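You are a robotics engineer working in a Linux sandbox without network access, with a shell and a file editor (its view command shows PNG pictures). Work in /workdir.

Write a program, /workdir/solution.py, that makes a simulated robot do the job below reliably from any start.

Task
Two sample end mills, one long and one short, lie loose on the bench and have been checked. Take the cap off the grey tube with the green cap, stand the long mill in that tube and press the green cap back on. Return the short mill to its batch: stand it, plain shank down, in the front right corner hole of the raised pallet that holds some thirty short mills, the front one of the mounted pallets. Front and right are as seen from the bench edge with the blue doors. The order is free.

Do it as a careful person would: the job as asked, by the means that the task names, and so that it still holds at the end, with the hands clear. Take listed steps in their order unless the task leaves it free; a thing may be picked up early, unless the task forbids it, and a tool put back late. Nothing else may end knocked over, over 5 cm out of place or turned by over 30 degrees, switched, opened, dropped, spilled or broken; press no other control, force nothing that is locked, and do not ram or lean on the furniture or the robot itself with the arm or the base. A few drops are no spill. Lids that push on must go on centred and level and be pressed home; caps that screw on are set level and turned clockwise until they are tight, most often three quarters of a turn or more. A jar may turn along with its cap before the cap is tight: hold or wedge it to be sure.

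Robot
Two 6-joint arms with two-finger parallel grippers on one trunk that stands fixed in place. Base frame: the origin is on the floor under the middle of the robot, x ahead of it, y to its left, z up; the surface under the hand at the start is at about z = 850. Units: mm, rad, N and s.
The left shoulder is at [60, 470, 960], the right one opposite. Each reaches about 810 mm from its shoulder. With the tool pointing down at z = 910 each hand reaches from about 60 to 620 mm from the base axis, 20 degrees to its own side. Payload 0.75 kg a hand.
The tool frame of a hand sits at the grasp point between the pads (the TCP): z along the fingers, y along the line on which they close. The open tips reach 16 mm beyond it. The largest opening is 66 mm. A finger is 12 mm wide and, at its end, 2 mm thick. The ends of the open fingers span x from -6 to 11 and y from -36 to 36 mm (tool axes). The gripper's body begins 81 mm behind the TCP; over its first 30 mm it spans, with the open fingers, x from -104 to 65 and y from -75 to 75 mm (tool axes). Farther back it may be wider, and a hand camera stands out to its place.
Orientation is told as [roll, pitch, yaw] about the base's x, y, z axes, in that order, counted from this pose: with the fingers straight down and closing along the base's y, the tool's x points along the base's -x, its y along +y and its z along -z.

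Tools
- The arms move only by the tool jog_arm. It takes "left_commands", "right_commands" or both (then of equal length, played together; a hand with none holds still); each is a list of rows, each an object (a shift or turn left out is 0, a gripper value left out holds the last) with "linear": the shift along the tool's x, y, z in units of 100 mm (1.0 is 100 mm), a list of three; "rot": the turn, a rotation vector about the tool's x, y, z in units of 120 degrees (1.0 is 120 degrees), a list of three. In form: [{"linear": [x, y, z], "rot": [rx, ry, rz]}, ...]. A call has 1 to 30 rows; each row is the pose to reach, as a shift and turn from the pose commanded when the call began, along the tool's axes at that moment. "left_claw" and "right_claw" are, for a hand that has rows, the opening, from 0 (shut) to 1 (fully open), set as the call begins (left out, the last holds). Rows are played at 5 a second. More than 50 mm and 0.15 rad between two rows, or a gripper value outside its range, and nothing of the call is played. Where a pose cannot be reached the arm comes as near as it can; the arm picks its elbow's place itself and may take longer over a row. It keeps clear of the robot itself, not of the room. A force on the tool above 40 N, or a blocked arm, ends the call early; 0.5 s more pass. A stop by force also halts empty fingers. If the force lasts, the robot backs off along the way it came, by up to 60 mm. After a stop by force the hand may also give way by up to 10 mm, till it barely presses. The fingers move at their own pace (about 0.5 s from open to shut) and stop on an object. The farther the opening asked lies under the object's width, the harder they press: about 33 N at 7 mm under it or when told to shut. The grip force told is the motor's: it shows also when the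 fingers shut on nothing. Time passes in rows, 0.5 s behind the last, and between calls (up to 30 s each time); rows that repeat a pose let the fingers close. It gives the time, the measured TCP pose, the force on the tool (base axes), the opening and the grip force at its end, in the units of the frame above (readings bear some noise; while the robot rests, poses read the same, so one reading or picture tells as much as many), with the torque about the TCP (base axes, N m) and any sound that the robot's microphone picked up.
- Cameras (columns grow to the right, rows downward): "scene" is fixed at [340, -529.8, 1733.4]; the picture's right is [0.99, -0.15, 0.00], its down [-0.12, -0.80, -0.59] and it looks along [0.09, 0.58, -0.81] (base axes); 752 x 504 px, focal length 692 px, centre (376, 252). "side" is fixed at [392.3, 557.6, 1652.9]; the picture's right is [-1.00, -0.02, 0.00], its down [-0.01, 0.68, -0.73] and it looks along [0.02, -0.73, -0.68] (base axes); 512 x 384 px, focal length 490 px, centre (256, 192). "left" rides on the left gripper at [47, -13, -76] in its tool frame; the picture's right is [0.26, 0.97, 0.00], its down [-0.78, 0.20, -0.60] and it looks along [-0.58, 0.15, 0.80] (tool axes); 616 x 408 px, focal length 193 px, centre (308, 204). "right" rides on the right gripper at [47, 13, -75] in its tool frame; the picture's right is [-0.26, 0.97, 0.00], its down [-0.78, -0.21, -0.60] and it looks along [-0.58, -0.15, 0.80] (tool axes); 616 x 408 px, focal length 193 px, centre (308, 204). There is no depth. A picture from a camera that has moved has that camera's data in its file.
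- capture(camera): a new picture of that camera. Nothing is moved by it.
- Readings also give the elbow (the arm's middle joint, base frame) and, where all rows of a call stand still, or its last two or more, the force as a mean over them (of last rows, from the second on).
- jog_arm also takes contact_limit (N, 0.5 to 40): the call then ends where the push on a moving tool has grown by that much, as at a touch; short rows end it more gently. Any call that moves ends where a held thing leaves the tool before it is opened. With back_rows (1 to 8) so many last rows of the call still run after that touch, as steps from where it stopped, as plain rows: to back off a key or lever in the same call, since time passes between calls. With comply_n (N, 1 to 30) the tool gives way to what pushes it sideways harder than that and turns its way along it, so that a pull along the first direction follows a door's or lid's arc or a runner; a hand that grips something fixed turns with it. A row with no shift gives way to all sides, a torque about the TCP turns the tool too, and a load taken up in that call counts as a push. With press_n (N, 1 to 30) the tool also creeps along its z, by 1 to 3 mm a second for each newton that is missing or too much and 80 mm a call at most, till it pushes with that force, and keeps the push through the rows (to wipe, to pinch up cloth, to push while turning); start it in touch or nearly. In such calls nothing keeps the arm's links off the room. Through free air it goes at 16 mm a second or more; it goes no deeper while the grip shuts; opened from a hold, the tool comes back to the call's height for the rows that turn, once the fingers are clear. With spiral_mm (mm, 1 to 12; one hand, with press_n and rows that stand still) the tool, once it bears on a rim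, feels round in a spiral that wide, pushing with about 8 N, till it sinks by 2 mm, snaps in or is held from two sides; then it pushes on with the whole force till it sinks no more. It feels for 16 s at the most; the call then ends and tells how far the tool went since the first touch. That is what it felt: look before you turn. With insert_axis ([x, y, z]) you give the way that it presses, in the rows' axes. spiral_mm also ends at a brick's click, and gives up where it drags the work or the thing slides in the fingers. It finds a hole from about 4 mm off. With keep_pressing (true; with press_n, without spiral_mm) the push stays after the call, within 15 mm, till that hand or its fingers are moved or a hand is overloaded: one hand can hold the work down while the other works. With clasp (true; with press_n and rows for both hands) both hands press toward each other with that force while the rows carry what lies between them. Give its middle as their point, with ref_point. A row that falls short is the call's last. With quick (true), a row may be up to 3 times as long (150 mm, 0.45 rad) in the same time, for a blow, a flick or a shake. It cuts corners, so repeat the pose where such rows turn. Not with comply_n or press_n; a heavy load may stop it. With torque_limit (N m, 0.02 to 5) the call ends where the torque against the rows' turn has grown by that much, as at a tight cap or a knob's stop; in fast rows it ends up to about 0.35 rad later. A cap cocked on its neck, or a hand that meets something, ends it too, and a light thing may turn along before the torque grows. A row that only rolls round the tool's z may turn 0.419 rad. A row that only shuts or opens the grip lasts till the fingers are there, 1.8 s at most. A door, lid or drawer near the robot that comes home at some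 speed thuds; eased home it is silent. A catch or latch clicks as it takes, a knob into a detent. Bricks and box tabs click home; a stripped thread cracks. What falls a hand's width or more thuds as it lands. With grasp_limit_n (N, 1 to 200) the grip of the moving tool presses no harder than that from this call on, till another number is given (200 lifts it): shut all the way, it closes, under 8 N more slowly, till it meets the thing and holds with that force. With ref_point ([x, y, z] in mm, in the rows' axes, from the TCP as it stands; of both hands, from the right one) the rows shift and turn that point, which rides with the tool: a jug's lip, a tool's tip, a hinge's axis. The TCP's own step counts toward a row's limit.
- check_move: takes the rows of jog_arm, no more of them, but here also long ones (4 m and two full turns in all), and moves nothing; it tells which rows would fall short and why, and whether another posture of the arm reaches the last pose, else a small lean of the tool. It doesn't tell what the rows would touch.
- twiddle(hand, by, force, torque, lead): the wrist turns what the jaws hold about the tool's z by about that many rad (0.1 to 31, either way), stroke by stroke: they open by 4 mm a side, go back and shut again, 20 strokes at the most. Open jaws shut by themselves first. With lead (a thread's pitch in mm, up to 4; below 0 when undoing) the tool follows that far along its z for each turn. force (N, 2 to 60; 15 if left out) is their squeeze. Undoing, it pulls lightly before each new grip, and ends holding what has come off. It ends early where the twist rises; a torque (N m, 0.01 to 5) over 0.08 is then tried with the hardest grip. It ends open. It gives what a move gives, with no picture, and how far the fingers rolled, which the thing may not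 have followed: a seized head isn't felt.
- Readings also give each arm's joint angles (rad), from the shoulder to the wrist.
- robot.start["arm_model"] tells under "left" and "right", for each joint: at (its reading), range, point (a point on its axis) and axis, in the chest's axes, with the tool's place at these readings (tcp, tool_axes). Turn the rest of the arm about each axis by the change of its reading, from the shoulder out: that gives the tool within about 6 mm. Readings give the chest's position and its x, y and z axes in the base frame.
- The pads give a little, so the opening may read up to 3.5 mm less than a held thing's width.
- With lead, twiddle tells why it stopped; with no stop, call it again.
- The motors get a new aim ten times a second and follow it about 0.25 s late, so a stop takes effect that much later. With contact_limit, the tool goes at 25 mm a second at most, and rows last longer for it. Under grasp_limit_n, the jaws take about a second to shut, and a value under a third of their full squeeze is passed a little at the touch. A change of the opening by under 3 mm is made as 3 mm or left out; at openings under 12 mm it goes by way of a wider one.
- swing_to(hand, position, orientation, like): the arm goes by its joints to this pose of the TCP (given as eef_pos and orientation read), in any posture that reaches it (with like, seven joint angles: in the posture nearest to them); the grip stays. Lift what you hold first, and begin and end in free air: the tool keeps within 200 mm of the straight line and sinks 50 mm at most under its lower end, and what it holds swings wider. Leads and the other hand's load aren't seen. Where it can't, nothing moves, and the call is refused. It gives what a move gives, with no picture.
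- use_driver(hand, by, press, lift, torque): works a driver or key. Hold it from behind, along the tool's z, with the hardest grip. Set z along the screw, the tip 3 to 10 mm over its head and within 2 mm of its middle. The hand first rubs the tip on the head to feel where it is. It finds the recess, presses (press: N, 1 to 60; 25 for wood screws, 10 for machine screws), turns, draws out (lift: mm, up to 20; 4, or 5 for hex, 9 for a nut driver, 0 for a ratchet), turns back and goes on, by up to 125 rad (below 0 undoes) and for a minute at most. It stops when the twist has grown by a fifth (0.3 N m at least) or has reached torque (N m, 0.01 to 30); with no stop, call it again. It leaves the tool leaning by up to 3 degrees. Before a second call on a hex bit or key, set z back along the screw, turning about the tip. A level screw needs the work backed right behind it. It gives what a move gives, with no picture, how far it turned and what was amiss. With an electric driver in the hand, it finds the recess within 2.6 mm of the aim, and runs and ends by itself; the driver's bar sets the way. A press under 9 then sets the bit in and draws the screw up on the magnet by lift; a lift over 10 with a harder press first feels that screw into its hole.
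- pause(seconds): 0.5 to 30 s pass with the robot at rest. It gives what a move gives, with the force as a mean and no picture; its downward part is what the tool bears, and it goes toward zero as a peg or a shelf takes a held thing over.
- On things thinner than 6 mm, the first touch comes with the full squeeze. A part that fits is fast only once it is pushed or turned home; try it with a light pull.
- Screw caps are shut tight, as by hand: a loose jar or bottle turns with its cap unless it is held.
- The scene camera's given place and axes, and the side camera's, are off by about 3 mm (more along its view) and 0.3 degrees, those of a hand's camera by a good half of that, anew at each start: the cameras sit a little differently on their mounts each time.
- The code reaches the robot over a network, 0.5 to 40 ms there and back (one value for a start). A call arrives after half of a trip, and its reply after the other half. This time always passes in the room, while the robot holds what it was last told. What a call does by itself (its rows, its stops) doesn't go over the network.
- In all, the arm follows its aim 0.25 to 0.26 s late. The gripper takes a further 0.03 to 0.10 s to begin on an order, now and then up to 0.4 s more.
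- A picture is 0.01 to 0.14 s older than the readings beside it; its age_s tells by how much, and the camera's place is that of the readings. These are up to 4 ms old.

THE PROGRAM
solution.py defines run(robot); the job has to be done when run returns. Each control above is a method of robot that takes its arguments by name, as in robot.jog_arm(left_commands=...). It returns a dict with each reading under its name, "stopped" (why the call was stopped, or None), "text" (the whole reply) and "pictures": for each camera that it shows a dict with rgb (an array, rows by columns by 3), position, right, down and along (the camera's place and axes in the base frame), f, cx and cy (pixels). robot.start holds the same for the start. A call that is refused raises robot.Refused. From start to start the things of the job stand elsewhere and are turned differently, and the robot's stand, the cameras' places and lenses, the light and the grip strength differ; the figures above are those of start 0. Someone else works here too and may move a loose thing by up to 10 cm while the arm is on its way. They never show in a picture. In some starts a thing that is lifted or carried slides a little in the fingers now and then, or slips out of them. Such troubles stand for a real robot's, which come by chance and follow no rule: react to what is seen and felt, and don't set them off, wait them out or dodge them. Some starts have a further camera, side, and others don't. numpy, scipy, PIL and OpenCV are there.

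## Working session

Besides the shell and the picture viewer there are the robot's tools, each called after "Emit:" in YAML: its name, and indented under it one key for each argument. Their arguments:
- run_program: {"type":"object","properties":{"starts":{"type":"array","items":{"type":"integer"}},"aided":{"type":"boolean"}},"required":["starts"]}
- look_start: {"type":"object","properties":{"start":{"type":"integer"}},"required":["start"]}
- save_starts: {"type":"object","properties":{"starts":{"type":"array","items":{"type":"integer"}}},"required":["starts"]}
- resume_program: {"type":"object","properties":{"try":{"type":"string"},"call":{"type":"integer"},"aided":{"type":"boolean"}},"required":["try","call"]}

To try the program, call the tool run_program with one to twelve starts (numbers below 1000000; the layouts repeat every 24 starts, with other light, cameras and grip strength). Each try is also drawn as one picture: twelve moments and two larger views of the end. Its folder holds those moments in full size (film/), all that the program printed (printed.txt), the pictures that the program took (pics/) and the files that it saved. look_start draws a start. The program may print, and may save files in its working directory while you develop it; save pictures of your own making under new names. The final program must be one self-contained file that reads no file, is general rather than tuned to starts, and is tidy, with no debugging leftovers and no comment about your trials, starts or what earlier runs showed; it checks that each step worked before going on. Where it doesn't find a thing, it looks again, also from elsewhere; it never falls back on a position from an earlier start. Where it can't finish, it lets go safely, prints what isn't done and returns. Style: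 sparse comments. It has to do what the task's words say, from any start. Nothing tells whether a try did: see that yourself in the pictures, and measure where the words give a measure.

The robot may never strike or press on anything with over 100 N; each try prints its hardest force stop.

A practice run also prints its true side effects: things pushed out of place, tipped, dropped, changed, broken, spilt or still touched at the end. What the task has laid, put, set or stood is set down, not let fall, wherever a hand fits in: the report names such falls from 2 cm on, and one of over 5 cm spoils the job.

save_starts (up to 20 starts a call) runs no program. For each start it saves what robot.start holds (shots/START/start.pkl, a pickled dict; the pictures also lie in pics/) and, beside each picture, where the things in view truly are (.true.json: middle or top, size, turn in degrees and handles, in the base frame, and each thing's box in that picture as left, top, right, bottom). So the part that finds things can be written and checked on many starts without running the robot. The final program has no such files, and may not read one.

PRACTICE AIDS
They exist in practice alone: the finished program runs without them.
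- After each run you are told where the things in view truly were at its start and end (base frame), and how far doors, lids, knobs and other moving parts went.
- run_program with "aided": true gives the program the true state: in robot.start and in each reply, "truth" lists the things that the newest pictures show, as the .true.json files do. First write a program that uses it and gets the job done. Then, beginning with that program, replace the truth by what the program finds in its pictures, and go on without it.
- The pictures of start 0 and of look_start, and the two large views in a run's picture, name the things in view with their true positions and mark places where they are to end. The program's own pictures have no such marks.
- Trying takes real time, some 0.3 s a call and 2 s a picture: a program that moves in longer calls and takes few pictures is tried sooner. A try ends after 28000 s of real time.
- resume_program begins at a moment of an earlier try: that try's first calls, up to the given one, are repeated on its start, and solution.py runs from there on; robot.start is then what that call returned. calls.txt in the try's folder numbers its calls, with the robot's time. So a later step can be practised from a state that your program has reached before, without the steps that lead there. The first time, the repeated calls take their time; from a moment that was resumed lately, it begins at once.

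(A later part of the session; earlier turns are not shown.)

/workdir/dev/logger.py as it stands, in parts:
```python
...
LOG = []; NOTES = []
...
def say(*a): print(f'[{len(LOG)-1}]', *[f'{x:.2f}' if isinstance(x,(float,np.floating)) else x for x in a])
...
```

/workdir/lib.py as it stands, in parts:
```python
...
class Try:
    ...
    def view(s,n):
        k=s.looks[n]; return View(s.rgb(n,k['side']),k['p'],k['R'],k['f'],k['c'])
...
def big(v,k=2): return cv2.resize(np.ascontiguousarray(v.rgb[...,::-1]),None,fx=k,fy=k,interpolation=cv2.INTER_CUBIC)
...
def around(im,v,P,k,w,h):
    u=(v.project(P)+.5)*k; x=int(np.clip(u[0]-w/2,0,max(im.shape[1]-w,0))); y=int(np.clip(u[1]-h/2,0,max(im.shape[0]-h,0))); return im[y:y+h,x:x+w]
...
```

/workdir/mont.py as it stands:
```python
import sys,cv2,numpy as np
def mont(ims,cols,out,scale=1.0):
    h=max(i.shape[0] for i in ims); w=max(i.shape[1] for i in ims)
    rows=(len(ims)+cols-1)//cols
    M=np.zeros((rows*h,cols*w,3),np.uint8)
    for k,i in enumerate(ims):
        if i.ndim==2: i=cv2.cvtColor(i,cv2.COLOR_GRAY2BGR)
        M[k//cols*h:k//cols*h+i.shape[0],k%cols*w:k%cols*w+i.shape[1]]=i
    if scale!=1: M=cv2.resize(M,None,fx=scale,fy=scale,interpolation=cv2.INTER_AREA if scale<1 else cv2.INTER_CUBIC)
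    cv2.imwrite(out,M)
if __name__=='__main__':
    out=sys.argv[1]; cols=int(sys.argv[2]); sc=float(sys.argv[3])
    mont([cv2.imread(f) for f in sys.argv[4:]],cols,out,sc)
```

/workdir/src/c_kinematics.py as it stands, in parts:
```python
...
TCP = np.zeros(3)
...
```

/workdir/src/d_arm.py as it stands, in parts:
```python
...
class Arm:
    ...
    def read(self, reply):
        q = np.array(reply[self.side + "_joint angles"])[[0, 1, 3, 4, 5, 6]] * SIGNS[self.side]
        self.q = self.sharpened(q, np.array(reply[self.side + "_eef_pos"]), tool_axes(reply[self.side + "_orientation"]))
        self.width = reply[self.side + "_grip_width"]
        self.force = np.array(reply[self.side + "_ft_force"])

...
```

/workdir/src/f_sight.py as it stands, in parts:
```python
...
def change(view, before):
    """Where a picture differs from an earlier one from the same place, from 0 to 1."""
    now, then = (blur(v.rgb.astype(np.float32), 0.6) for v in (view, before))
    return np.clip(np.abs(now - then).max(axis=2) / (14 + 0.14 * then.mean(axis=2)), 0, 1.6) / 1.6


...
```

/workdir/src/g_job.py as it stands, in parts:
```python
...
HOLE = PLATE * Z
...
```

```bash
cd /workdir && cat build.py dev/logger.py dev/x6.py lib.py show.py t37.py; ls runs; du -sh runs; df -h /workdir
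```

```text
"""build.py [exp.py [try ckpt]]: writes solution.py; without arguments the final program."""
import sys,glob,pickle,base64
s=''.join(open(f).read() for f in sorted(glob.glob('src/*.py')))
if len(sys.argv)>1:
    s+=open('dev/logger.py').read()
    ck=None
    if len(sys.argv)>2:
        L,N=pickle.load(open(f'runs/{sys.argv[2]}/log.pkl','rb'))
        n,_,ck=[x for x in N if x[1]=='ckpt' and x[2]['name']==sys.argv[3]][-1]
        ck['reply']=[d for _,_,d in L[:n+1] if 'left_eef_pos' in d][-1] if any('left_eef_pos' in d for _,_,d in L[:n+1]) else None
        ck['reply']={k:v for k,v in ck['reply'].items() if k.startswith(('left','right'))}
        first=[x[2]['n'] for x in N if x[1]=='first']; n+=first[0] if first else 0
        print('resume at call',n); ck['n']=n
    s+='CK = '+(f'pickle.loads(base64.b64decode({base64.b64encode(pickle.dumps(ck))!r}))\nnote("first", n=CK["n"])' if ck else 'None')+'\n'
    s+=open(sys.argv[1]).read()+'\n\ndef run(robot):\n    dev_run(robot, main)\n'
open('solution.py','w').write(s)
compile(s,'solution.py','exec')


# ======== development only ========
import pickle, traceback, time, base64
np.set_printoptions(precision=1, suppress=True, linewidth=200)
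LOG = []; NOTES = []
class Logger:
    def __init__(s, robot):
        s.r = robot; s.start = robot.start; s.Refused = robot.Refused; s.n = 0; s.truth = {}
        s.keep('start', {}, robot.start)
    def keep(s, name, kw, rep):
        d = dict(rep); d['pictures'] = {c: {k: v for k, v in p.items() if k != 'rgb'} for c, p in rep.get('pictures', {}).items()}
        LOG.append((name, kw, d))
        for t in rep.get('truth') or []:
            if t['name'] == 'short end mill' or (t['name'] == 'tube cap' and t['centre'][1] > 500 and abs(t['centre'][2]-940) < 2): continue
            s.truth[t['name']] = t
    def __getattr__(s, name):
        def f(**kw):
            rep = getattr(s.r, name)(**kw); s.keep(name, kw, rep); return rep
        return f
def note(tag, **kw): NOTES.append((len(LOG) - 1, tag, kw))
def say(*a): print(f'[{len(LOG)-1}]', *[f'{x:.2f}' if isinstance(x,(float,np.floating)) else x for x in a])
_look = Arm.look
def _noted_look(self):
    v = _look(self); note('look', side=self.side, p=v.p, R=v.R, f=v.f, c=v.c, q=self.q, width=self.width, hand=(self.hand().p, self.hand().R), other=(self.other.hand().p, self.other.hand().R, self.other.width)); return v
Arm.look = _noted_look
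def arm_state(a): return dict(errors=a.model.errors, load=a.load, command=a.command, mount=a.mount, random=a.random)
def checkpoint(tag, left, right, **extra):
    note('ckpt', name=tag, left=pickle.loads(pickle.dumps(arm_state(left))), right=pickle.loads(pickle.dumps(arm_state(right))), truth=dict(left.robot.truth), extra=pickle.loads(pickle.dumps(extra)))
def restore(robot, ck):
    arms = []
    for side in ('left', 'right'):
        a = Arm.__new__(Arm); st = ck[side]
        a.robot, a.side, a.nominal, a.model = robot, side, Model(side, np.zeros(17)), Model(side, st['errors'])
        a.load, a.command, a.mount, a.heard, a.parked = st['load'], st['command'], st['mount'], '', np.array([0.2 * SIGNS[side][0], -0.35, 1.55, 0, 1.6, 0])
        a.still = False; a.random = st.get('random', np.random.default_rng(1)); a.read(ck['reply']); arms.append(a)
    arms[0].other, arms[1].other = arms[1], arms[0]
    robot.truth = {**ck['truth'], **robot.truth}
    return arms
def dev_run(robot, main):
    try: main(Logger(robot))
    except Exception: print(traceback.format_exc()[-1200:])
    finally: pickle.dump((LOG, NOTES), open('log.pkl', 'wb'))
def true_place(robot, name):
    H = robot.truth['front pallet front right hole']['top']; t = robot.truth[name]
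    return np.array(t.get('centre', t.get('top'))) - [H[0], H[1], 0]
def job_ckpt(tag, job):
    checkpoint(tag, job.left, job.right, state={k: v for k, v in job.__dict__.items() if k not in ('left', 'right', 'holder')}, holder=job.holder and job.holder.side)
def job_of(robot):
    if CK is None:
        left, right = calibrated_arms(robot); checkpoint('cal', left, right); say('calibrated')
    else: left, right = restore(robot, CK)
    job = Job(left, right); ex = CK['extra'] if CK else {}
    job.__dict__.update(ex.get('state', {})); job.holder = getattr(job, ex['holder']) if ex.get('holder') else None
    return job
Job.debug = lambda self, *a: say(*a)
def main(robot):
    job=job_of(robot)
    def survey():
        for n in ('tube',SHORT,LONG):
            if n not in job.places: job.search(n)
        say(job.places['tube'],job.suits(job.places['tube']))
    steps=[('survey',survey),('short',job.return_short_mill),('hold',lambda:job.take_tube(job.right)),('uncap',job.uncap),('lay',job.lay_cap),('long',job.insert_long_mill),('press',job.press_cap),('release',job.release_tube)]
    names=[n for n,_ in steps]; first=names.index(CK['name'])+1 if CK and CK['name'] in names else 0
    for n,f in steps[first:]:
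        f(); job_ckpt(n,job)
import glob,pickle,json,sys,os,time
for _f in sorted(glob.glob('/workdir/src/*.py')): exec(compile(open(_f).read(),_f,'exec'))
from mont import mont
np.set_printoptions(precision=1,suppress=True,linewidth=200)
class Try:
    def __init__(s,name):
        s.dir=glob.glob(f'/workdir/runs/{name}*')[0]; s.L,s.N=pickle.load(open(s.dir+'/log.pkl','rb'))
        f=[x[2]['n'] for x in s.N if x[1]=='first']; s.first=f[0] if f else 0
        s.looks={n:k for n,t,k in s.N if t=='look'}
    def rgb(s,n,side):
        caps=[i for i,(name,kw,_) in enumerate(s.L) if name=='capture' and kw['camera']==side]
        files=sorted(glob.glob(f'{s.dir}/pics/*_{side}.png'),key=lambda f:int(os.path.basename(f).split('_')[0]))
        return cv2.imread(files[caps.index(n)-len(caps)])[...,::-1].copy()
    def view(s,n):
        k=s.looks[n]; return View(s.rgb(n,k['side']),k['p'],k['R'],k['f'],k['c'])
    def notes(s,tag): return [(n,k) for n,t,k in s.N if t==tag]
def big(v,k=2): return cv2.resize(np.ascontiguousarray(v.rgb[...,::-1]),None,fx=k,fy=k,interpolation=cv2.INTER_CUBIC)
def dots(im,v,P,k=2,col=(0,255,0),r=1):
    for u in np.atleast_2d(v.project(P)).reshape(-1,2):
        if np.abs(u).max()<1e4: cv2.circle(im,tuple(np.round(((u+.5)*k-.5)*8).astype(int)),r*8 if r else 4,col,-1,cv2.LINE_AA,3)
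    return im
def around(im,v,P,k,w,h):
    u=(v.project(P)+.5)*k; x=int(np.clip(u[0]-w/2,0,max(im.shape[1]-w,0))); y=int(np.clip(u[1]-h/2,0,max(im.shape[0]-h,0))); return im[y:y+h,x:x+w]
def truth_at(T,n):
    out={}
    for _,_,d in T.L[:n+1]:
        for t in d.get('truth') or []:
            if t['name']=='short end mill' or (t['name']=='tube cap' and t['centre'][1]>500 and abs(t['centre'][2]-940)<2): continue
            out[t['name']]=t
    return out
def tplace(tr,name,H=None):
    H=H if H is not None else tr['front pallet front right hole']['top']; t=tr[name]
    return np.array(t.get('centre',t.get('top')))-[H[0],H[1],0]
def ring(c,r,n=24): return c+r*np.array([heading(a) for a in np.arange(n)*2*np.pi/n])
def plot(series,w=500,h=350,title=''):
    im=np.full((h,w,3),255,np.uint8); xs=np.concatenate([np.ravel(s[0]) for s in series]); ys=np.concatenate([np.ravel(s[1]) for s in series])
    x0,x1,y0,y1=xs.min(),xs.max()+1e-9,ys.min(),ys.max()+1e-9; cols=[(200,0,0),(0,150,0),(0,0,220),(0,150,200),(150,0,150),(0,0,0),(150,150,0)]
    P=lambda x,y:(int(10+(x-x0)/(x1-x0)*(w-20)),int(h-20-(y-y0)/(y1-y0)*(h-40)))
    cv2.line(im,P(x0,0),P(x1,0),(200,200,200)); cv2.line(im,P(0,y0),P(0,y1),(200,200,200))
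    for k,s in enumerate(series):
        for x,y in zip(np.ravel(s[0]),np.ravel(s[1])): cv2.circle(im,P(x,y),2,cols[k%7],-1)
    cv2.putText(im,f'{title} x {x0:.3g}..{x1:.3g} y {y0:.3g}..{y1:.3g}',(5,14),0,0.45,(0,0,0),1); return im
from lib import *
T=Try(sys.argv[1]); sc=float(sys.argv[2]); cols=int(sys.argv[3]); ns=list(T.looks)
sel=eval('ns['+sys.argv[4]+']') if len(sys.argv)>4 and ':' in sys.argv[4] else ([int(x) for x in sys.argv[4:]] or ns)
ims=[]
for n in sel:
    im=big(T.view(n),1); cv2.putText(im,f'{n} {T.looks[n]["side"][0]}',(5,400),0,0.7,(0,255,255),2); ims.append(im)
print(sel); mont(ims,cols,'v/a.png',sc)
from lib import *
np.set_printoptions(precision=2,suppress=True,linewidth=200)
ims=[]
for nm,ns in (('009',(6,9,12,29,63,71,99,18,28,62,70,98)),('011',(8,9,13,14,39,40))):
  T=Try(nm)
  for n in ns:
    v=T.view(n); k=T.looks[n]; tr=truth_at(T,n); g=tplace(tr,'tube cap',[631,-107]); t=tplace(tr,'long tool tube',[631,-107])
    c,seen=fit_cap(v,g); im=np.clip(big(v,5)*1.4,0,255).astype(np.uint8)
    dots(im,v,outline_pts:=np.vstack([circle(c+e*Z*CAP_H/2,Z,CAP_R) for e in (1,-1)]),5,(0,0,255),1)
    s=f'{nm} {n} {k["side"][0]} true {g} fit {c} {seen:.2f} inhand {(c-k["hand"][0])@k["hand"][1]}'
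    if k['side']=='left' and n in (62,70,8):
        r,sr=fit_rim(v,at_height(g,t[2]+67),Z); dots(im,v,circle(r,Z,RIM_R,36),5,(255,0,0),1); s+=f' rim {r} {sr:.2f}'
    print(s); ims.append(around(im,v,c-Z*5,5,420,400))
mont(ims,5,'v/a.png',0.8)
003_start0
004_start1
005_start0
005_start1
005_start3
005_start6
006_start0
006_start3
006_start7
007_start3
007_start7
008_start7
009_start3
010_start3
011_start3
012_start3
013_start3
308M	runs
Filesystem      Size  Used Avail Use% Mounted on
/dev/vda        252G  1.9G   80G   3% /
```

View /workdir/start0/pics/000_scene.png

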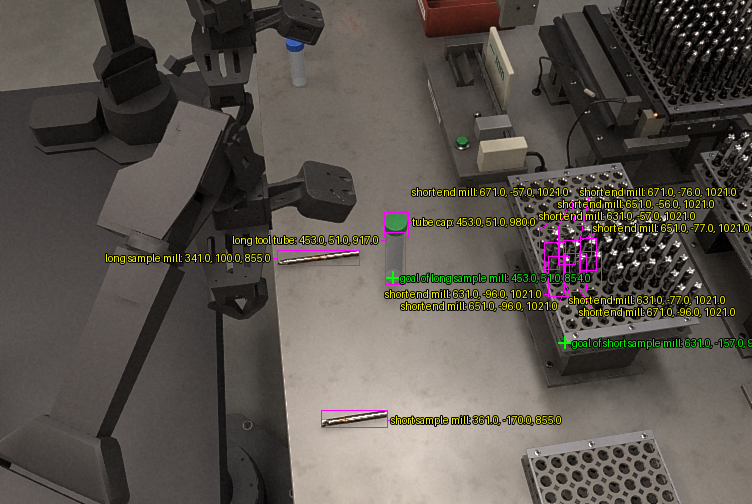

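```bash
cd /workdir && python - <<'E'
s=open('dev/logger.py').read()
s=s.replace("def say(*a): print(f'[{len(LOG)-1}]', *[f'{x:.2f}' if isinstance(x,(float,np.floating)) else x for x in a])",
"SAID = []\ndef say(*a): SAID.append(' '.join(str(x) for x in [f'[{len(LOG)-1}]', *[f'{x:.2f}' if isinstance(x,(float,np.floating)) else x for x in a]]))")
s=s.replace("    except Exception: print(traceback.format_exc()[-1200:])\n    finally: pickle.dump((LOG, NOTES), open('log.pkl', 'wb'))",
"    except Trouble as e: print('TROUBLE', e); say(traceback.format_exc())\n    except Exception: print(traceback.format_exc()[-500:]); say(traceback.format_exc())\n    finally: pickle.dump((LOG, NOTES), open('log.pkl', 'wb')); open('said.txt', 'w').write('\\n'.join(SAID) + '\\n')")
open('dev/logger.py','w').write(s)
E
python build.py dev/x6.py
```

```text
(no output)
```

Emit:
run_program:
  starts: [0,1,2,6]
  aided: true

```text
start 0: the program ran to its end; ended at 222 s after 192 calls; force stops 0; side effects: sample is still touched; picture: runs/014_start0/film.png
truly, at the start (base frame, mm): long tool tube middle [453.0, 51.0, 917.0], turned -138.0 degrees; long sample mill middle [341.0, 100.0, 855.0], turned -90.0 degrees; tube top [453.0, 51.0, 854.0], turned -138.0 degrees; short sample mill middle [361.0, -170.0, 855.0], turned -90.0 degrees; front pallet front right hole top [631.0, -157.0, 977.0], turned -90.0 degrees; tube cap middle [453.0, 51.0, 980.0], turned -138.0 degrees; short end mill middle [631.0, -96.0, 1021.0], turned 157.0 degrees; short end mill middle [631.0, -77.0, 1021.0], turned -108.0 degrees; short end mill middle [631.0, -57.0, 1021.0], turned 136.0 degrees; short end mill middle [651.0, -96.0, 1021.0], turned -174.0 degrees; short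 end mill middle [651.0, -77.0, 1021.0], turned 79.0 degrees; short end mill middle [651.0, -56.0, 1021.0], turned 82.0 degrees; short end mill middle [671.0, -96.0, 1021.0], turned -128.0 degrees; short end mill middle [671.0, -76.0, 1021.0], turned 44.0 degrees; short end mill middle [671.0, -57.0, 1021.0], turned 147.0 degrees
truly, at the end (base frame, mm): long tool tube middle [453.0, 51.0, 917.0], turned -138.0 degrees; long sample mill middle [341.0, 100.0, 855.0], turned -90.0 degrees; tube top [453.0, 51.0, 854.0], turned -138.0 degrees; short sample mill middle [359.0, -171.0, 905.0], turned -90.0 degrees; front pallet front right hole top [631.0, -157.0, 977.0], turned -90.0 degrees; tube cap middle [453.0, 51.0, 980.0], turned -138.0 degrees; tube cap middle [350.0, 520.0, 940.0], turned -90.0 degrees; tube cap middle [350.0, 600.0, 940.0], turned -90.0 degrees; short end mill middle [631.0, -96.0, 1021.0], turned 157.0 degrees; short tool tube middle [350.0, 520.0, 897.0], turned -90.0 degrees; short end mill middle [631.0, -77.0, 1021.0], turned -108.0 degrees; short end mill middle [631.0, -57.0, 1021.0], turned 136.0 degrees; short end mill middle [651.0, -96.0, 1021.0], turned -174.0 degrees; short end mill middle [651.0, -77.0, 1021.0], turned 79.0 degrees; short end mill middle [651.0, -56.0, 1021.0], turned 82.0 degrees; short end mill middle [671.0, -96.0, 1021.0], turned -128.0 degrees
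truly, parts that move: measure key slides from 0 (shut) to 4 (open) mm: -0 at the start, -0 to -0 on the way, -0 at the end; gauge probe slides from 0 (shut) to 80 (open) mm: 0 at the start, 0 to 0 on the way, 0 at the end
TROUBLE the left camera has no view of the hole

start 1: the program ran to its end; ended at 175 s after 141 calls; force stops 1, the hardest at 40 N; side effects: none; picture: runs/014_start1/film.png
truly, at the start (base frame, mm): long tool tube middle [420.0, 27.0, 917.0], turned 101.0 degrees; long sample mill middle [291.0, 200.0, 855.0], turned -90.0 degrees; tube top [420.0, 27.0, 854.0], turned 101.0 degrees; short sample mill middle [310.0, -70.0, 855.0], turned -90.0 degrees; front pallet front right hole top [581.0, -57.0, 977.0], turned -90.0 degrees; tube cap middle [420.0, 27.0, 980.0], turned 101.0 degrees; short end mill middle [581.0, 43.0, 1021.0], turned 136.0 degrees; short end mill middle [581.0, 23.0, 1021.0], turned -108.0 degrees; short end mill middle [601.0, 43.0, 1021.0], turned 82.0 degrees; short end mill middle [581.0, 3.0, 1021.0], turned 157.0 degrees; short end mill middle [601.0, 23.0, 1021.0], turned 79.0 degrees; short end mill middle [621.0, 43.0, 1021.0], turned 147.0 degrees; short end mill middle [601.0, 4.0, 1021.0], turned -174.0 degrees; short end mill middle [621.0, 23.0, 1021.0], turned 44.0 degrees; short end mill middle [621.0, 3.0, 1021.0], turned -128.0 degrees; short end mill middle [641.0, 43.0, 1021.0], turned 86.0 degrees
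truly, at the end (base frame, mm): long tool tube middle [420.0, 27.0, 917.0], turned 101.0 degrees; long sample mill middle [291.0, 200.0, 855.0], turned -90.0 degrees; tube top [420.0, 27.0, 854.0], turned 101.0 degrees; short sample mill middle [301.0, -126.0, 855.0], turned -80.0 degrees; front pallet front right hole top [581.0, -57.0, 977.0], turned -90.0 degrees; tube cap middle [420.0, 27.0, 980.0], turned 101.0 degrees; short end mill middle [581.0, 3.0, 1021.0], turned 157.0 degrees; short end mill middle [581.0, 23.0, 1021.0], turned -108.0 degrees; tube cap middle [300.0, 620.0, 940.0], turned -90.0 degrees; short end mill middle [581.0, 43.0, 1021.0], turned 136.0 degrees; short end mill middle [601.0, 4.0, 1021.0], turned -174.0 degrees; short end mill middle [601.0, 23.0, 1021.0], turned 79.0 degrees; short end mill middle [601.0, 43.0, 1021.0], turned 82.0 degrees; short end mill middle [621.0, 3.0, 1021.0], turned -128.0 degrees; short end mill middle [621.0, 23.0, 1021.0], turned 44.0 degrees; short end mill middle [621.0, 43.0, 1021.0], turned 147.0 degrees
truly, parts that move: measure key slides from 0 (shut) to 4 (open) mm: -0 at the start, -0 to -0 on the way, -0 at the end; gauge probe slides from 0 (shut) to 80 (open) mm: 0 at the start, 0 to 0 on the way, 0 at the end; pulse key slides from 0 (shut) to 4 (open) mm: -0 at the start, -0 to -0 on the way, -0 at the end
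TROUBLE the fingers missed the short mill

start 2: the program ran to its end; ended at 201 s after 177 calls; force stops 0; side effects: none; picture: runs/014_start2/film.png
truly, at the start (base frame, mm): long tool tube middle [395.0, -66.0, 917.0], turned 96.0 degrees; long sample mill middle [341.0, 100.0, 855.0], turned -90.0 degrees; tube top [395.0, -66.0, 854.0], turned 96.0 degrees; short sample mill middle [361.0, -170.0, 855.0], turned -90.0 degrees; front pallet front right hole top [631.0, -157.0, 977.0], turned -90.0 degrees; tube cap middle [350.0, 520.0, 940.0], turned -90.0 degrees; tube cap middle [395.0, -66.0, 980.0], turned 96.0 degrees; tube cap middle [350.0, 600.0, 940.0], turned -90.0 degrees; short tool tube middle [350.0, 520.0, 897.0], turned -90.0 degrees; short tool tube middle [350.0, 600.0, 897.0], turned -90.0 degrees; axis carriage middle [554.0, 660.0, 1313.0], slid to 0.0 (shut 0.0, open 490.0); short end mill middle [631.0, -96.0, 1021.0], turned 157.0 degrees; short end mill middle [631.0, -77.0, 1021.0], turned -108.0 degrees; short end mill middle [631.0, -57.0, 1021.0], turned 136.0 degrees; short end mill middle [651.0, -96.0, 1021.0], turned -174.0 degrees; short end mill middle [651.0, -77.0, 1021.0], turned 79.0 degrees
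truly, at the end (base frame, mm): long tool tube middle [395.0, -66.0, 917.0], turned 96.0 degrees; long sample mill middle [341.0, 100.0, 855.0], turned -90.0 degrees; tube top [395.0, -66.0, 854.0], turned 96.0 degrees; short sample mill middle [411.0, -199.0, 855.0], turned -85.0 degrees; front pallet front right hole top [631.0, -157.0, 977.0], turned -90.0 degrees; tube cap middle [395.0, -66.0, 980.0], turned 96.0 degrees; tube cap middle [350.0, 520.0, 940.0], turned -90.0 degrees; tube cap middle [350.0, 600.0, 940.0], turned -90.0 degrees; short tool tube middle [350.0, 520.0, 897.0], turned -90.0 degrees; short end mill middle [631.0, -96.0, 1021.0], turned 157.0 degrees; short end mill middle [631.0, -77.0, 1021.0], turned -108.0 degrees; short end mill middle [631.0, -57.0, 1021.0], turned 136.0 degrees; short end mill middle [651.0, -96.0, 1021.0], turned -174.0 degrees; short end mill middle [651.0, -77.0, 1021.0], turned 79.0 degrees; short end mill middle [651.0, -56.0, 1021.0], turned 82.0 degrees; axis carriage middle [554.0, 660.0, 1313.0], slid to 0.0 (shut 0.0, open 490.0)
truly, parts that move: axis carriage slides from 0 (shut) to 490 (open) mm: 0 at the start, 0 to 0 on the way, 0 at the end; measure key slides from 0 (shut) to 4 (open) mm: -0 at the start, -0 to -0 on the way, -0 at the end; gauge probe slides from 0 (shut) to 80 (open) mm: 0 at the start, 0 to 0 on the way, 0 at the end
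TROUBLE the fingers missed the short mill

start 6: the program ran to its end; ended at 419 s after 380 calls; force stops 0; side effects: none; picture: runs/014_start6/film.png
truly, at the start (base frame, mm): long tool tube middle [461.0, 75.0, 917.0], turned 86.0 degrees; long sample mill middle [341.0, 200.0, 855.0], turned -90.0 degrees; tube top [461.0, 75.0, 854.0], turned 86.0 degrees; short sample mill middle [361.0, -70.0, 855.0], turned -90.0 degrees; front pallet front right hole top [631.0, -57.0, 977.0], turned -90.0 degrees; tube cap middle [461.0, 75.0, 980.0], turned 86.0 degrees; short end mill middle [631.0, 43.0, 1021.0], turned 136.0 degrees; short end mill middle [631.0, 23.0, 1021.0], turned -108.0 degrees; short end mill middle [631.0, 4.0, 1021.0], turned 157.0 degrees; short end mill middle [651.0, 44.0, 1021.0], turned 82.0 degrees; short end mill middle [651.0, 23.0, 1021.0], turned 79.0 degrees; short end mill middle [651.0, 4.0, 1021.0], turned -174.0 degrees; short end mill middle [671.0, 43.0, 1021.0], turned 147.0 degrees; short end mill middle [671.0, 24.0, 1021.0], turned 44.0 degrees; short end mill middle [671.0, 4.0, 1021.0], turned -128.0 degrees; short end mill middle [691.0, 43.0, 1021.0], turned 86.0 degrees
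truly, at the end (base frame, mm): long tool tube middle [459.0, 75.0, 917.0], turned 86.0 degrees; long sample mill middle [460.0, 74.0, 918.0], turned 35.0 degrees; tube top [459.0, 75.0, 854.0], turned 86.0 degrees; short sample mill middle [631.0, -56.0, 1021.0], turned 124.0 degrees; front pallet front right hole top [631.0, -57.0, 977.0], turned -90.0 degrees; tube cap middle [459.0, 75.0, 980.0], turned 87.0 degrees; short end mill middle [631.0, 43.0, 1021.0], turned 136.0 degrees; short end mill middle [631.0, 23.0, 1021.0], turned -108.0 degrees; short end mill middle [631.0, 4.0, 1021.0], turned 157.0 degrees; short end mill middle [651.0, 44.0, 1021.0], turned 82.0 degrees; short end mill middle [651.0, 23.0, 1021.0], turned 79.0 degrees; short end mill middle [651.0, 4.0, 1021.0], turned -174.0 degrees; short end mill middle [671.0, 43.0, 1021.0], turned 147.0 degrees; short end mill middle [671.0, 24.0, 1021.0], turned 44.0 degrees; short end mill middle [671.0, 4.0, 1021.0], turned -128.0 degrees; short end mill middle [691.0, 43.0, 1021.0], turned 86.0 degrees
truly, parts that move: measure key slides from 0 (shut) to 4 (open) mm: -0 at the start, -0 to -0 on the way, -0 at the end; gauge probe slides from 0 (shut) to 80 (open) mm: 0 at the start, 0 to 0 on the way, 0 at the end
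```

```bash
cd /workdir && for s in 0 1 2 6; do echo "== $s"; head -c 2500 runs/014_start$s/said.txt | grep -v "^  " ; done; cat > t38.py <<'E'
from lib import *
for nm in sys.argv[1:]:
    T=Try(nm); print(nm); last={}
    for n,(name,kw,d) in enumerate(T.L):
        for t in d.get('truth') or []:
            if t['name'] in('short sample mill','long sample mill','long tool tube'):
                c=np.array(t['centre'])
                if t['name'] in last and np.linalg.norm(c-last[t['name']][0])>8:
                    print(n,name,t['name'],'since',last[t['name']][1],last[t['name']][0],'->',c,'R',np.array(d.get('right_eef_pos',[0])),'L',np.array(d.get('left_eef_pos',[0])))
                last[t['name']]=(c,n)
        if d.get('stopped'): print(n,name,'STOP',d['stopped'],np.array(d['right_eef_pos']),np.array(d['left_eef_pos']))
E
python t38.py 014_start1 014_start2
```

```text
== 0
[138] calibrated
[175] [-177.   206.7  850. ] True
[192] Traceback (most recent call last):
<run_path>.Trouble: the left camera has no view of the hole

== 1
[122] calibrated
[127] [-161.2   82.8  850. ] True
[141] Traceback (most recent call last):
<run_path>.Trouble: the fingers missed the short mill

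== 2
[122] calibrated
[159] [-236.2   90.2  850. ] True
[177] Traceback (most recent call last):
<run_path>.Trouble: the fingers missed the short mill

== 6
[112] calibrated
[125] [-170.5  132.   850. ] True
[155] held 89.00 -0.50 -0.29 0.36 0.25
[162] held 89.00 -1.00 2.29 0.41 3.25
[168] in [ 0.   1.3 -6.6]
[172] held 89.00 1.25 -1.72 0.43 -0.19
[178] in [-0.4 -0.8 -7.5]
[185] held 89.00 -0.50 0.57 0.49 -1.07
[187] in [-0.4 -0.5 -3.5]
[188] down [-1.2 -1.6 -1.7]
[192] stands (np.float64(-5.75), np.float64(0.04000000000000012), np.float64(0.27062068835559333), np.float64(63.25))
[211] tube [-171.5  130.8  977.6] 0.50
[216] tube [-171.6  131.2  977.5] 0.45
[221] held tube [-170.   133.1  980.4] 0.30
[227] cap [-170.1  131.4  980.6] 0.71
[237] pull 6 [ 0.5 -3.1 12. ] [ 0.8 -1.6 -3.2] 
[243] rim [-169.6  132.   983.7] [-0.4 -1.7 -0.9] 0.99
[249] lay 0.33
[287] held 128.00 -2.75 2.01 0.49 2.75
[290] over [ 0.   0.1 -1.8]
[292] held 128.00 1.75 -0.86 0.35 -4.50
[295] over [ 0.8 -0.9  3.4]
[299] down [-3.1 -1.1 -3.4]
[327] cap [-136.9  238.4  854.8] 0.86
[345] err [ 0.4  2.  29.8] [-0.9  0.1 27.3] [-0.7  0.9  0.7] [ 0.2 -0.5 -0.6] [0.7 1.  0.3]
[353] err [-0.2 -0.9 33.1] [-1.5 -2.7 30.4] [-0.9  0.9  0.8] [ 0.2 -0.4 -0.4] [0.7 1.  0.2]
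[359] err [ 1.2 -1.2 14. ] [-2.  -2.3 12.9] [-0.1  0.3  0.1] [-0.6 -0.  -0. ] [0.6 0.6 0.3]
[363] err [ 1.9 -1.6 13.5] [-1.4 -1.8 13.6] [ 0.1  0.1 -0. ] [-0.9  0.3  0.4] [0.6 0.5 0.3]
[367] err [-0.3  0.1 -5.6] [-2.2 -1.7 -4.7] [-0.4  0.3  0.5] [ 1.  -0.3  3.3] [0.7 0.4 0.2]
[367] on [ 0.1 -0.3 13.6] [-0.3  0.   0.6] [-0.3  0.2 -4.7]
[374] err [-0.2  0.  -5.6] [-2.6 -2.1 -6.8] [-0.8  0.3  0.7] [ 0.3 -0.4  2.1] [0.6 0.4 0.3]
[374] pressed 14 heard: snap [-0.3  0.1 -6.8]
014_start1
87 swing_to STOP stopped (left hand): the force on the tool passed its limit at 40 N (the readings are from after the stop); the commanded pose is now the measured one [ 353.6 -410.2 1185.5] [ 479.8    8.4 1077.2]
135 swing_to short sample mill since 134 [310. -70. 855.] -> [305. -99. 855.] R [295.6 -71.6 915.5] L [ 353.3  410.7 1183.4]
136 jog_arm short sample mill since 135 [305. -99. 855.] -> [ 301. -126.  855.] R [294.9 -71.1 915.1] L [ 353.2  410.6 1183.4]
014_start2
170 swing_to short sample mill since 169 [ 361. -170.  855.] -> [ 411. -199.  855.] R [ 349.8 -179.8  914.2] L [ 353.7  409.  1184.9]
```

```bash
cd /workdir && cat > t39.py <<'E'
from lib import *
np.set_printoptions(precision=2,suppress=True,linewidth=220)
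T=Try(sys.argv[1]); a,b=int(sys.argv[2]),int(sys.argv[3])
for n in range(a,b):
    name,kw,d=T.L[n]
    side=kw.get('hand') or ('left' if 'left_commands' in kw else 'right' if 'right_commands' in kw else kw.get('camera'))
    if side and side+'_eef_pos' in d: print(n,name,side,'t',d['clock'],np.array(d[side+'_eef_pos']),np.array(d[side+'_joint angles'])[[0,1,3,4,5,6]],'F',np.array(d[side+'_ft_force']),'w',d[side+'_grip_width'],(d['stopped'] or '')[:60],np.array(kw.get('position',[])), [l for l in d['text'].splitlines() if l.startswith('heard')] or '')
    else: print(n,name,side)
E
python t39.py 014_start1 78 95; python - <<'E'
import pickle
L,N=pickle.load(open('/workdir/runs/014_start1/log.pkl','rb'))
print(L[87][2]['text'][:1500]); print(L[87][1])
E
```

```text
78 swing_to left t 96.0 [ 454.5  139.1 1104. ] [ 1.07  0.36  1.35 -1.22  1.41 -1.89] F [ 1.2  0.7 -9.3] w 66.0  [ 450.61  143.94 1130.6 ] 
79 jog_arm left t 96.7 [ 454.   139.4 1105. ] [ 1.07  0.36  1.34 -1.21  1.42 -1.89] F [ 2.7 -6.1  2.3] w 66.0  [] 
80 pause None
81 capture left
82 swing_to left t 101.8 [ 489.2  102.7 1144.7] [ 1.05  0.56  0.94 -1.25  1.47 -1.02] F [-13.9  22.7  -7.9] w 66.0  [ 490.38  104.78 1154.1 ] 
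83 swing_to left t 103.1 [ 512.2   87.8 1173.8] [ 1.03  0.74  0.55 -1.31  1.52 -0.15] F [-15.6  26.1  -9.8] w 66.0  [ 512.33   90.83 1183.15] 
84 jog_arm left t 104.0 [ 513.6   85.  1165.2] [ 1.03  0.76  0.55 -1.3   1.52 -0.15] F [ 11.5 -20.4   4.8] w 66.0  [] 
85 pause None
86 capture left
87 swing_to left t 110.4 [ 479.8    8.4 1077.2] [ 1.02  0.74  0.57 -0.63  1.38 -0.17] F [  8.9 -13.5   7.6] w 66.0 stopped (left hand): the force on the tool passed its limit  [ 475.16   12.04 1107.94] 
88 swing_to left t 111.1 [ 479.3    8.2 1077.1] [ 1.02  0.74  0.57 -0.62  1.38 -0.17] F [ 2.1 -5.2  1. ] w 66.0  [ 478.21   10.92 1097.72] 
89 swing_to left t 113.4 [ 473.5    0.6 1079.5] [0.84 0.47 1.03 0.04 0.88 0.24] F [ 18.9 -22.    8.1] w 66.0  [ 469.85    5.23 1110.57] 
90 swing_to left t 114.8 [ 497.9   68.2 1130.2] [0.67 0.2  1.49 0.68 0.38 0.67] F [ 17.6 -12.5   3.7] w 66.0  [ 492.98   74.73 1155.46] 
91 swing_to left t 116.3 [ 524.1  253.1 1116.5] [ 0.48 -0.08  1.96  1.33 -0.12  1.11] F [15.5 -7.7 -0.5] w 66.0  [ 519.66  258.33 1133.89] 
92 jog_arm left t 117.0 [ 524.3  253.7 1116.7] [ 0.48 -0.08  1.96  1.29 -0.13  1.14] F [-1.1  0.4 -1.6] w 66.0  [] 
93 pause None
94 capture left
clock: 110.4
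left_eef_pos: [479.8, 8.4, 1077.2]
left_orientation: [0.716, -0.311, -1.278]
left_ft_force: [8.9, -13.5, 7.6]
left_moment: [0.15, 0.22, 0.05]
left_grip_width: 66.0
left_finger_force: 0.2
left_joint angles: [1.018, 0.737, 0.0, 0.571, -0.627, 1.381, -0.168]
left_elbow: [189.1, 260.9, 1142.1]
right_eef_pos: [353.6, -410.2, 1185.5]
right_orientation: [0.005, -0.347, 0.197]
right_ft_force: [0.3, -0.1, -0.5]
right_moment: [-0.01, -0.03, -0.04]
right_grip_width: 66.0
right_finger_force: 0.1
right_joint angles: [0.197, -0.351, 0.0, 1.543, 0.007, 1.602, -0.002]
right_elbow: [14.1, -479.0, 1262.2]
chest position: [0.0, 0.1, 960.0]
chest axes: [[1.0, 0.0, 0.0], [0.0, 1.0, 0.0], [0.0, 0.0, 1.0]]
stops so far: 1, the hardest at 40 N
stopped (left hand): the force on the tool passed its limit at 40 N (the readings are from after the stop); the commanded pose is now the measured one
{'hand': 'left', 'position': [475.1583843301814, 12.043235592029701, 1107.9352472266253], 'like': [1.0148308870232645, 0.6852973083064139, 0.0, 0.5646428044013921, -0.6014279457709555, 1.377201823890846, -0.17156080202131707], 'orientation': [0.7098166279068916, -0.3699838431503404, -1.2840964486477102]}
```

View /workdir/runs/014_start1/film.png

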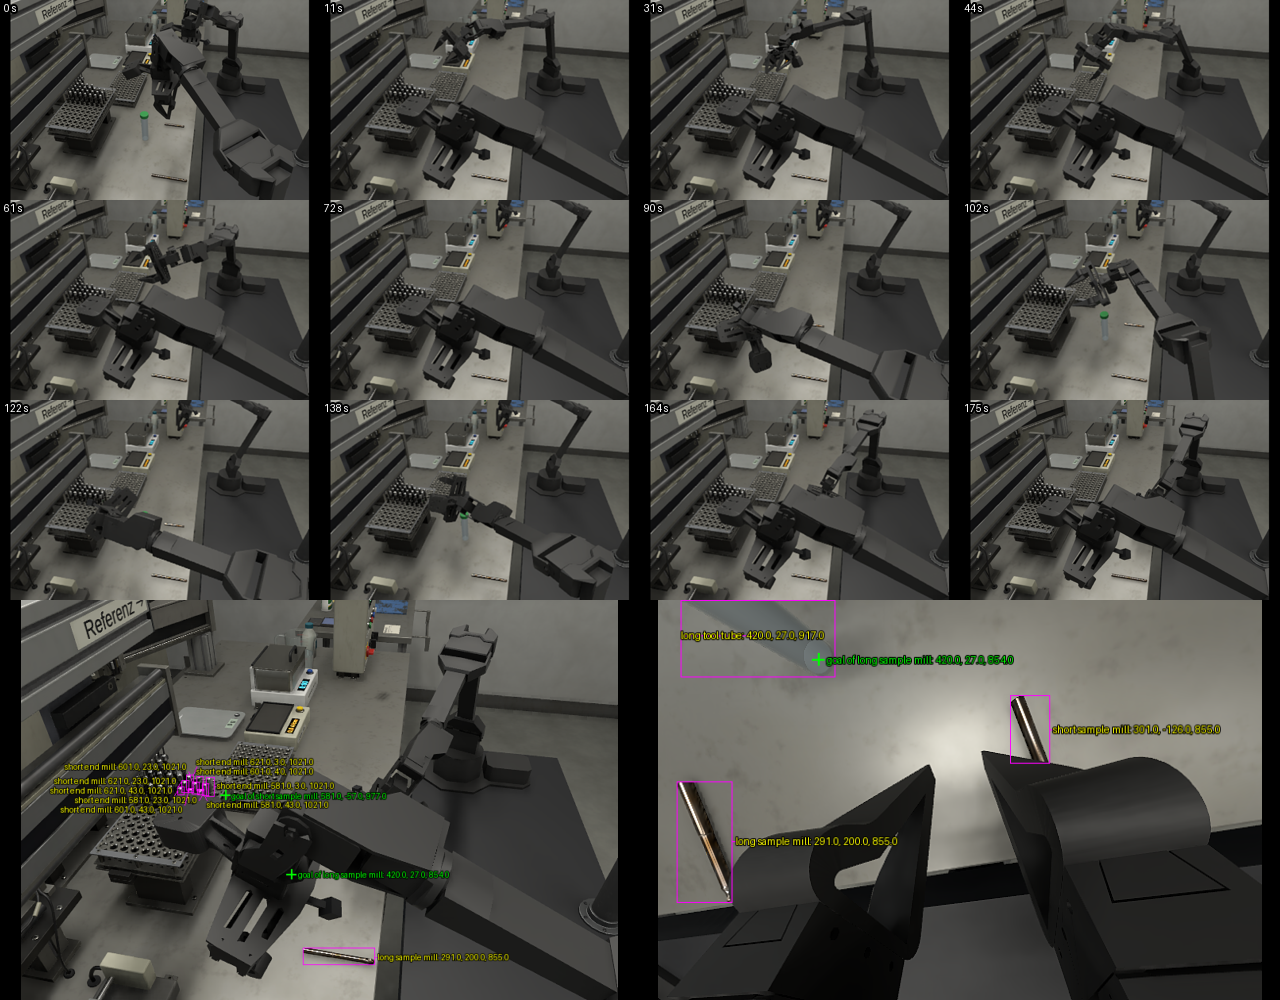

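```bash
cd /workdir
python t39.py 014_start1 132 137 | cut -c1-120; python t39.py 014_start2 167 172 | cut -c1-120; python - <<'E'
from lib import *
np.set_printoptions(precision=2,suppress=True,linewidth=220)
T=Try('014_start6')
for n in range(150,193):
    name,kw,d=T.L[n]
    t=[t for t in d.get('truth') or [] if t['name']=='short sample mill']
    if n==155: print(t, [t for t in d['truth'] if 'hole' in t['name']])
    if t and 'right_eef_pos' in d: print(n,name,np.array(t[0]['centre'])-[631,-57,0],np.array(d['right_eef_pos'])-[631,-57,0],np.array(d['right_ft_force']),d['right_grip_width'])
E
python show.py 014_start6 1 2 148 155 162 172 2>&1 | tail -1; python - <<'E'
from lib import *
print(list(Try('014_start6').looks))
E
```

```text
132 jog_arm right t 160.3 [ 308.5 -126.2  970.1] [0.83 0.15 1.71 0.27 1.13 2.34] F [-4.6 -4.  -5. ] w 28.1  [] 
133 swing_to right t 162.0 [ 306.9 -117.7  941. ] [ 0.96  0.21  1.7  -0.01  1.09  1.02] F [ -5.7 -10.3  -0.6] w 28.1  [ 
134 swing_to right t 163.7 [304.7 -99.9 923.9] [ 1.1   0.27  1.7  -0.29  1.05 -0.29] F [-2.8 -5.1  3. ] w 28.1  [304.79 
135 swing_to right t 165.4 [295.6 -71.6 915.5] [ 1.23  0.33  1.7  -0.56  1.01 -1.61] F [ -4.2 -13.9  -0.7] w 28.1  [296.
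136 jog_arm right t 166.1 [294.9 -71.1 915.1] [ 1.23  0.33  1.7  -0.56  1.01 -1.61] F [-0.9 -2.7 -2.7] w 28.1  [] 
167 capture right
168 jog_arm right t 187.9 [ 384.6 -221.2  990.6] [0.52 0.14 1.65 0.29 1.31 0.83] F [ 0.4  0.9 -3.3] w 28.0  [] 
169 swing_to right t 189.6 [ 370.1 -212.9  939.6] [ 0.74  0.14  1.81 -0.12  1.07 -0.47] F [12.5 11.4  0.3] w 28.0  [ 370
170 swing_to right t 191.2 [ 349.8 -179.8  914.2] [ 0.97  0.13  1.99 -0.52  0.83 -1.77] F [10.1 13.7 -2.3] w 28.0  [ 349
171 jog_arm right t 192.0 [ 349.7 -179.4  914.3] [ 0.97  0.13  1.99 -0.53  0.83 -1.77] F [ 1.1  1.7 -1.9] w 28.0  [] 
150 swing_to [-141.  -31.  990.] [-158.6  -23.  1002.3] [-10.7 -13.6  -3. ] 8.8
151 swing_to [ -24. -108. 1099.] [ -40.8  -98.6 1112.7] [-11.6  -7.7  -8.4] 8.8
152 swing_to [   3.   -1. 1088.] [  -8.4   -5.2 1105.8] [5.  2.8 6.6] 8.8
153 jog_arm [   3.   -2. 1086.] [  -8.8   -5.3 1104.9] [-5.9 -4.2 -5. ] 8.8
154 pause [   3.   -2. 1086.] [  -8.8   -5.4 1105.1] [-4.7 -4.8 -5.8] 8.8
[{'name': 'short sample mill', 'centre': [634.0, -59.0, 1086.0], 'size': [10.0, 10.0, 89.0], 'yaw': 124.0, 'tilt': 0, 'foot_top_z': [1042.0, 1131.0]}] [{'name': 'front pallet front right hole', 'top': [631.0, -57.0, 977.0], 'size': [12.0, 12.0], 'yaw': -90.0}]
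156 jog_arm [   0.    0. 1066.] [ -11.3   -3.3 1084.3] [8.4 4.7 0.3] 8.8
157 jog_arm [   0.    0. 1066.] [ -11.3   -3.4 1084.7] [-5.5 -4.8 -6.4] 8.8
158 jog_arm [  -1.    4. 1072.] [ -12.6    0.4 1090.5] [11.1  8.3  3.3] 8.8
159 jog_arm [  -1.    2. 1065.] [ -12.1   -1.7 1083.5] [ 6.3  4.5 -0.4] 8.8
160 jog_arm [  -1.    1. 1068.] [ -12.1   -2.7 1086.6] [-15.2 -11.4  -8.7] 8.8
161 pause [   0.    1. 1069.] [ -11.8   -2.5 1087.4] [-15.8  -9.8  -8.2] 8.8
163 jog_arm [   0.    2. 1063.] [ -10.5   -1.8 1081.9] [-15.7 -11.7  -9.6] 8.8
164 jog_arm [   1.    3. 1065.] [ -10.2   -0.9 1084.2] [7.2 5.8 1.6] 8.8
165 jog_arm [   0.    2. 1061.] [ -11.1   -1.4 1079.6] [12.1  9.3  3.5] 8.8
166 jog_arm [   0.    1. 1064.] [ -10.3   -2.2 1083.1] [ 2.9  2.9 -1.2] 8.8
167 jog_arm [   1.    1. 1069.] [  -9.5   -1.9 1087.7] [11.1  8.   4.2] 8.8
168 jog_arm [   0.    0. 1056.] [ -11.3   -3.3 1074.4] [-9.6 -6.1 -3.2] 8.8
169 jog_arm [   0.    1. 1069.] [ -10.6   -2.1 1087.7] [10.1  7.4  3. ] 8.8
170 jog_arm [   0.    2. 1071.] [ -11.    -1.5 1090.1] [-14.6 -10.4  -7.8] 8.8
171 pause [   0.    2. 1072.] [ -10.9   -1.3 1090.4] [-11.7  -8.6  -5.9] 8.8
173 jog_arm [   0.    2. 1059.] [ -11.1   -0.9 1078.1] [13.3  8.9  2.2] 8.8
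174 jog_arm [   0.    2. 1061.] [ -11.7   -1.2 1079.8] [13.5  7.6  2.3] 8.8
175 jog_arm [  -1.    3. 1061.] [ -12.4   -0.6 1080.1] [15.9 11.5  4.8] 8.8
176 jog_arm [  -2.    2. 1061.] [ -13.2   -1.5 1079.7] [-0.7  1.  -3.6] 8.8
177 jog_arm [  -1.    2. 1066.] [ -12.3   -1.5 1084.7] [6.3 4.2 0.4] 8.8
178 jog_arm [  -1.    2. 1056.] [ -12.8   -1.3 1074.9] [-4.8 -5.  -2.3] 8.8
179 jog_arm [  -2.    0. 1069.] [ -12.8   -3.7 1087.6] [ 1.2  1.8 -1.4] 8.8
180 jog_arm [   1.   -3. 1071.] [ -10.5   -6.  1089.7] [10.4  7.   3.1] 8.8
181 jog_arm [  -1.    0. 1071.] [ -12.7   -3.2 1089.2] [9.7 8.2 5. ] 8.8
182 jog_arm [  -1.    0. 1071.] [ -12.6   -3.3 1089.9] [-4.7 -3.1 -4.6] 8.8
183 jog_arm [   0.    0. 1067.] [ -11.1   -4.  1085.9] [-14.1 -10.3  -9.1] 8.8
184 pause [   0.    0. 1068.] [ -11.1   -4.  1086.4] [-12.4  -8.9  -7.9] 8.8
186 jog_arm [   0.    0. 1065.] [ -11.1   -3.9 1083.3] [-13.9  -9.1  -8.4] 8.8
187 jog_arm [   0.    0. 1051.] [ -10.9   -3.7 1070. ] [7.4 4.6 3. ] 8.8
188 jog_arm [   1.    1. 1022.] [ -10.1   -2.1 1040.2] [ 5.4  3.6 -0.4] 8.8
189 jog_arm [   0.    1. 1021.] [ -10.9   -2.5 1037.9] [14.9 10.4  2.8] 21.8
190 jog_arm [   0.    1. 1021.] [ -42.5  -25.5 1058.4] [5.9 4.7 0.1] 21.8
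191 pause [   0.    1. 1021.] [ -42.5  -25.7 1058.3] [6.8 3.1 0.7] 21.8
KeyError: 148
[8, 14, 22, 27, 33, 37, 42, 47, 51, 60, 65, 74, 78, 85, 93, 99, 104, 108, 117, 125, 133, 149, 155, 162, 172, 185, 192, 204, 211, 216, 221, 227, 234, 235, 242, 243, 256, 260, 264, 278, 279, 286, 287, 292, 297, 298, 301, 302, 306, 307, 313, 317, 321, 327, 337, 344, 345, 352, 353, 358, 359, 362, 363, 366, 367, 373, 374, 378]
```

```bash
cd /workdir && python - <<'E'
from lib import *
T=Try('014_start6')
print([(n,t['tilt']) for n in range(150,193) for t in T.L[n][2].get('truth') or [] if t['name']=='short sample mill'])
b=T.view(149); ims=[]
for n in (149,155,162,192):
    v=T.view(n); ims.append(around(big(v,4),v,HOLE+40*Z,4,480,560))
for n in (149,155,162,192):
    v=T.view(n); c=(change(v,b)*255).astype(np.uint8); v.rgb=np.dstack([c]*3); ims.append(around(big(v,4),v,HOLE+40*Z,4,480,560))
mont(ims,4,'v/a.png',0.75)
E
```

```text
[(150, 87), (151, 70), (152, 1), (153, 0), (154, 0), (155, 0), (156, 0), (157, 0), (158, 1), (159, 0), (160, 0), (161, 0), (162, 0), (163, 2), (164, 2), (165, 2), (166, 2), (167, 2), (168, 1), (169, 2), (170, 2), (171, 2), (172, 2), (173, 0), (174, 0), (175, 0), (176, 1), (177, 0), (178, 1), (179, 0), (180, 0), (181, 0), (182, 0), (183, 1), (184, 1), (185, 1), (186, 1), (187, 1), (188, 1), (189, 0), (190, 0), (191, 0), (192, 0)]
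```

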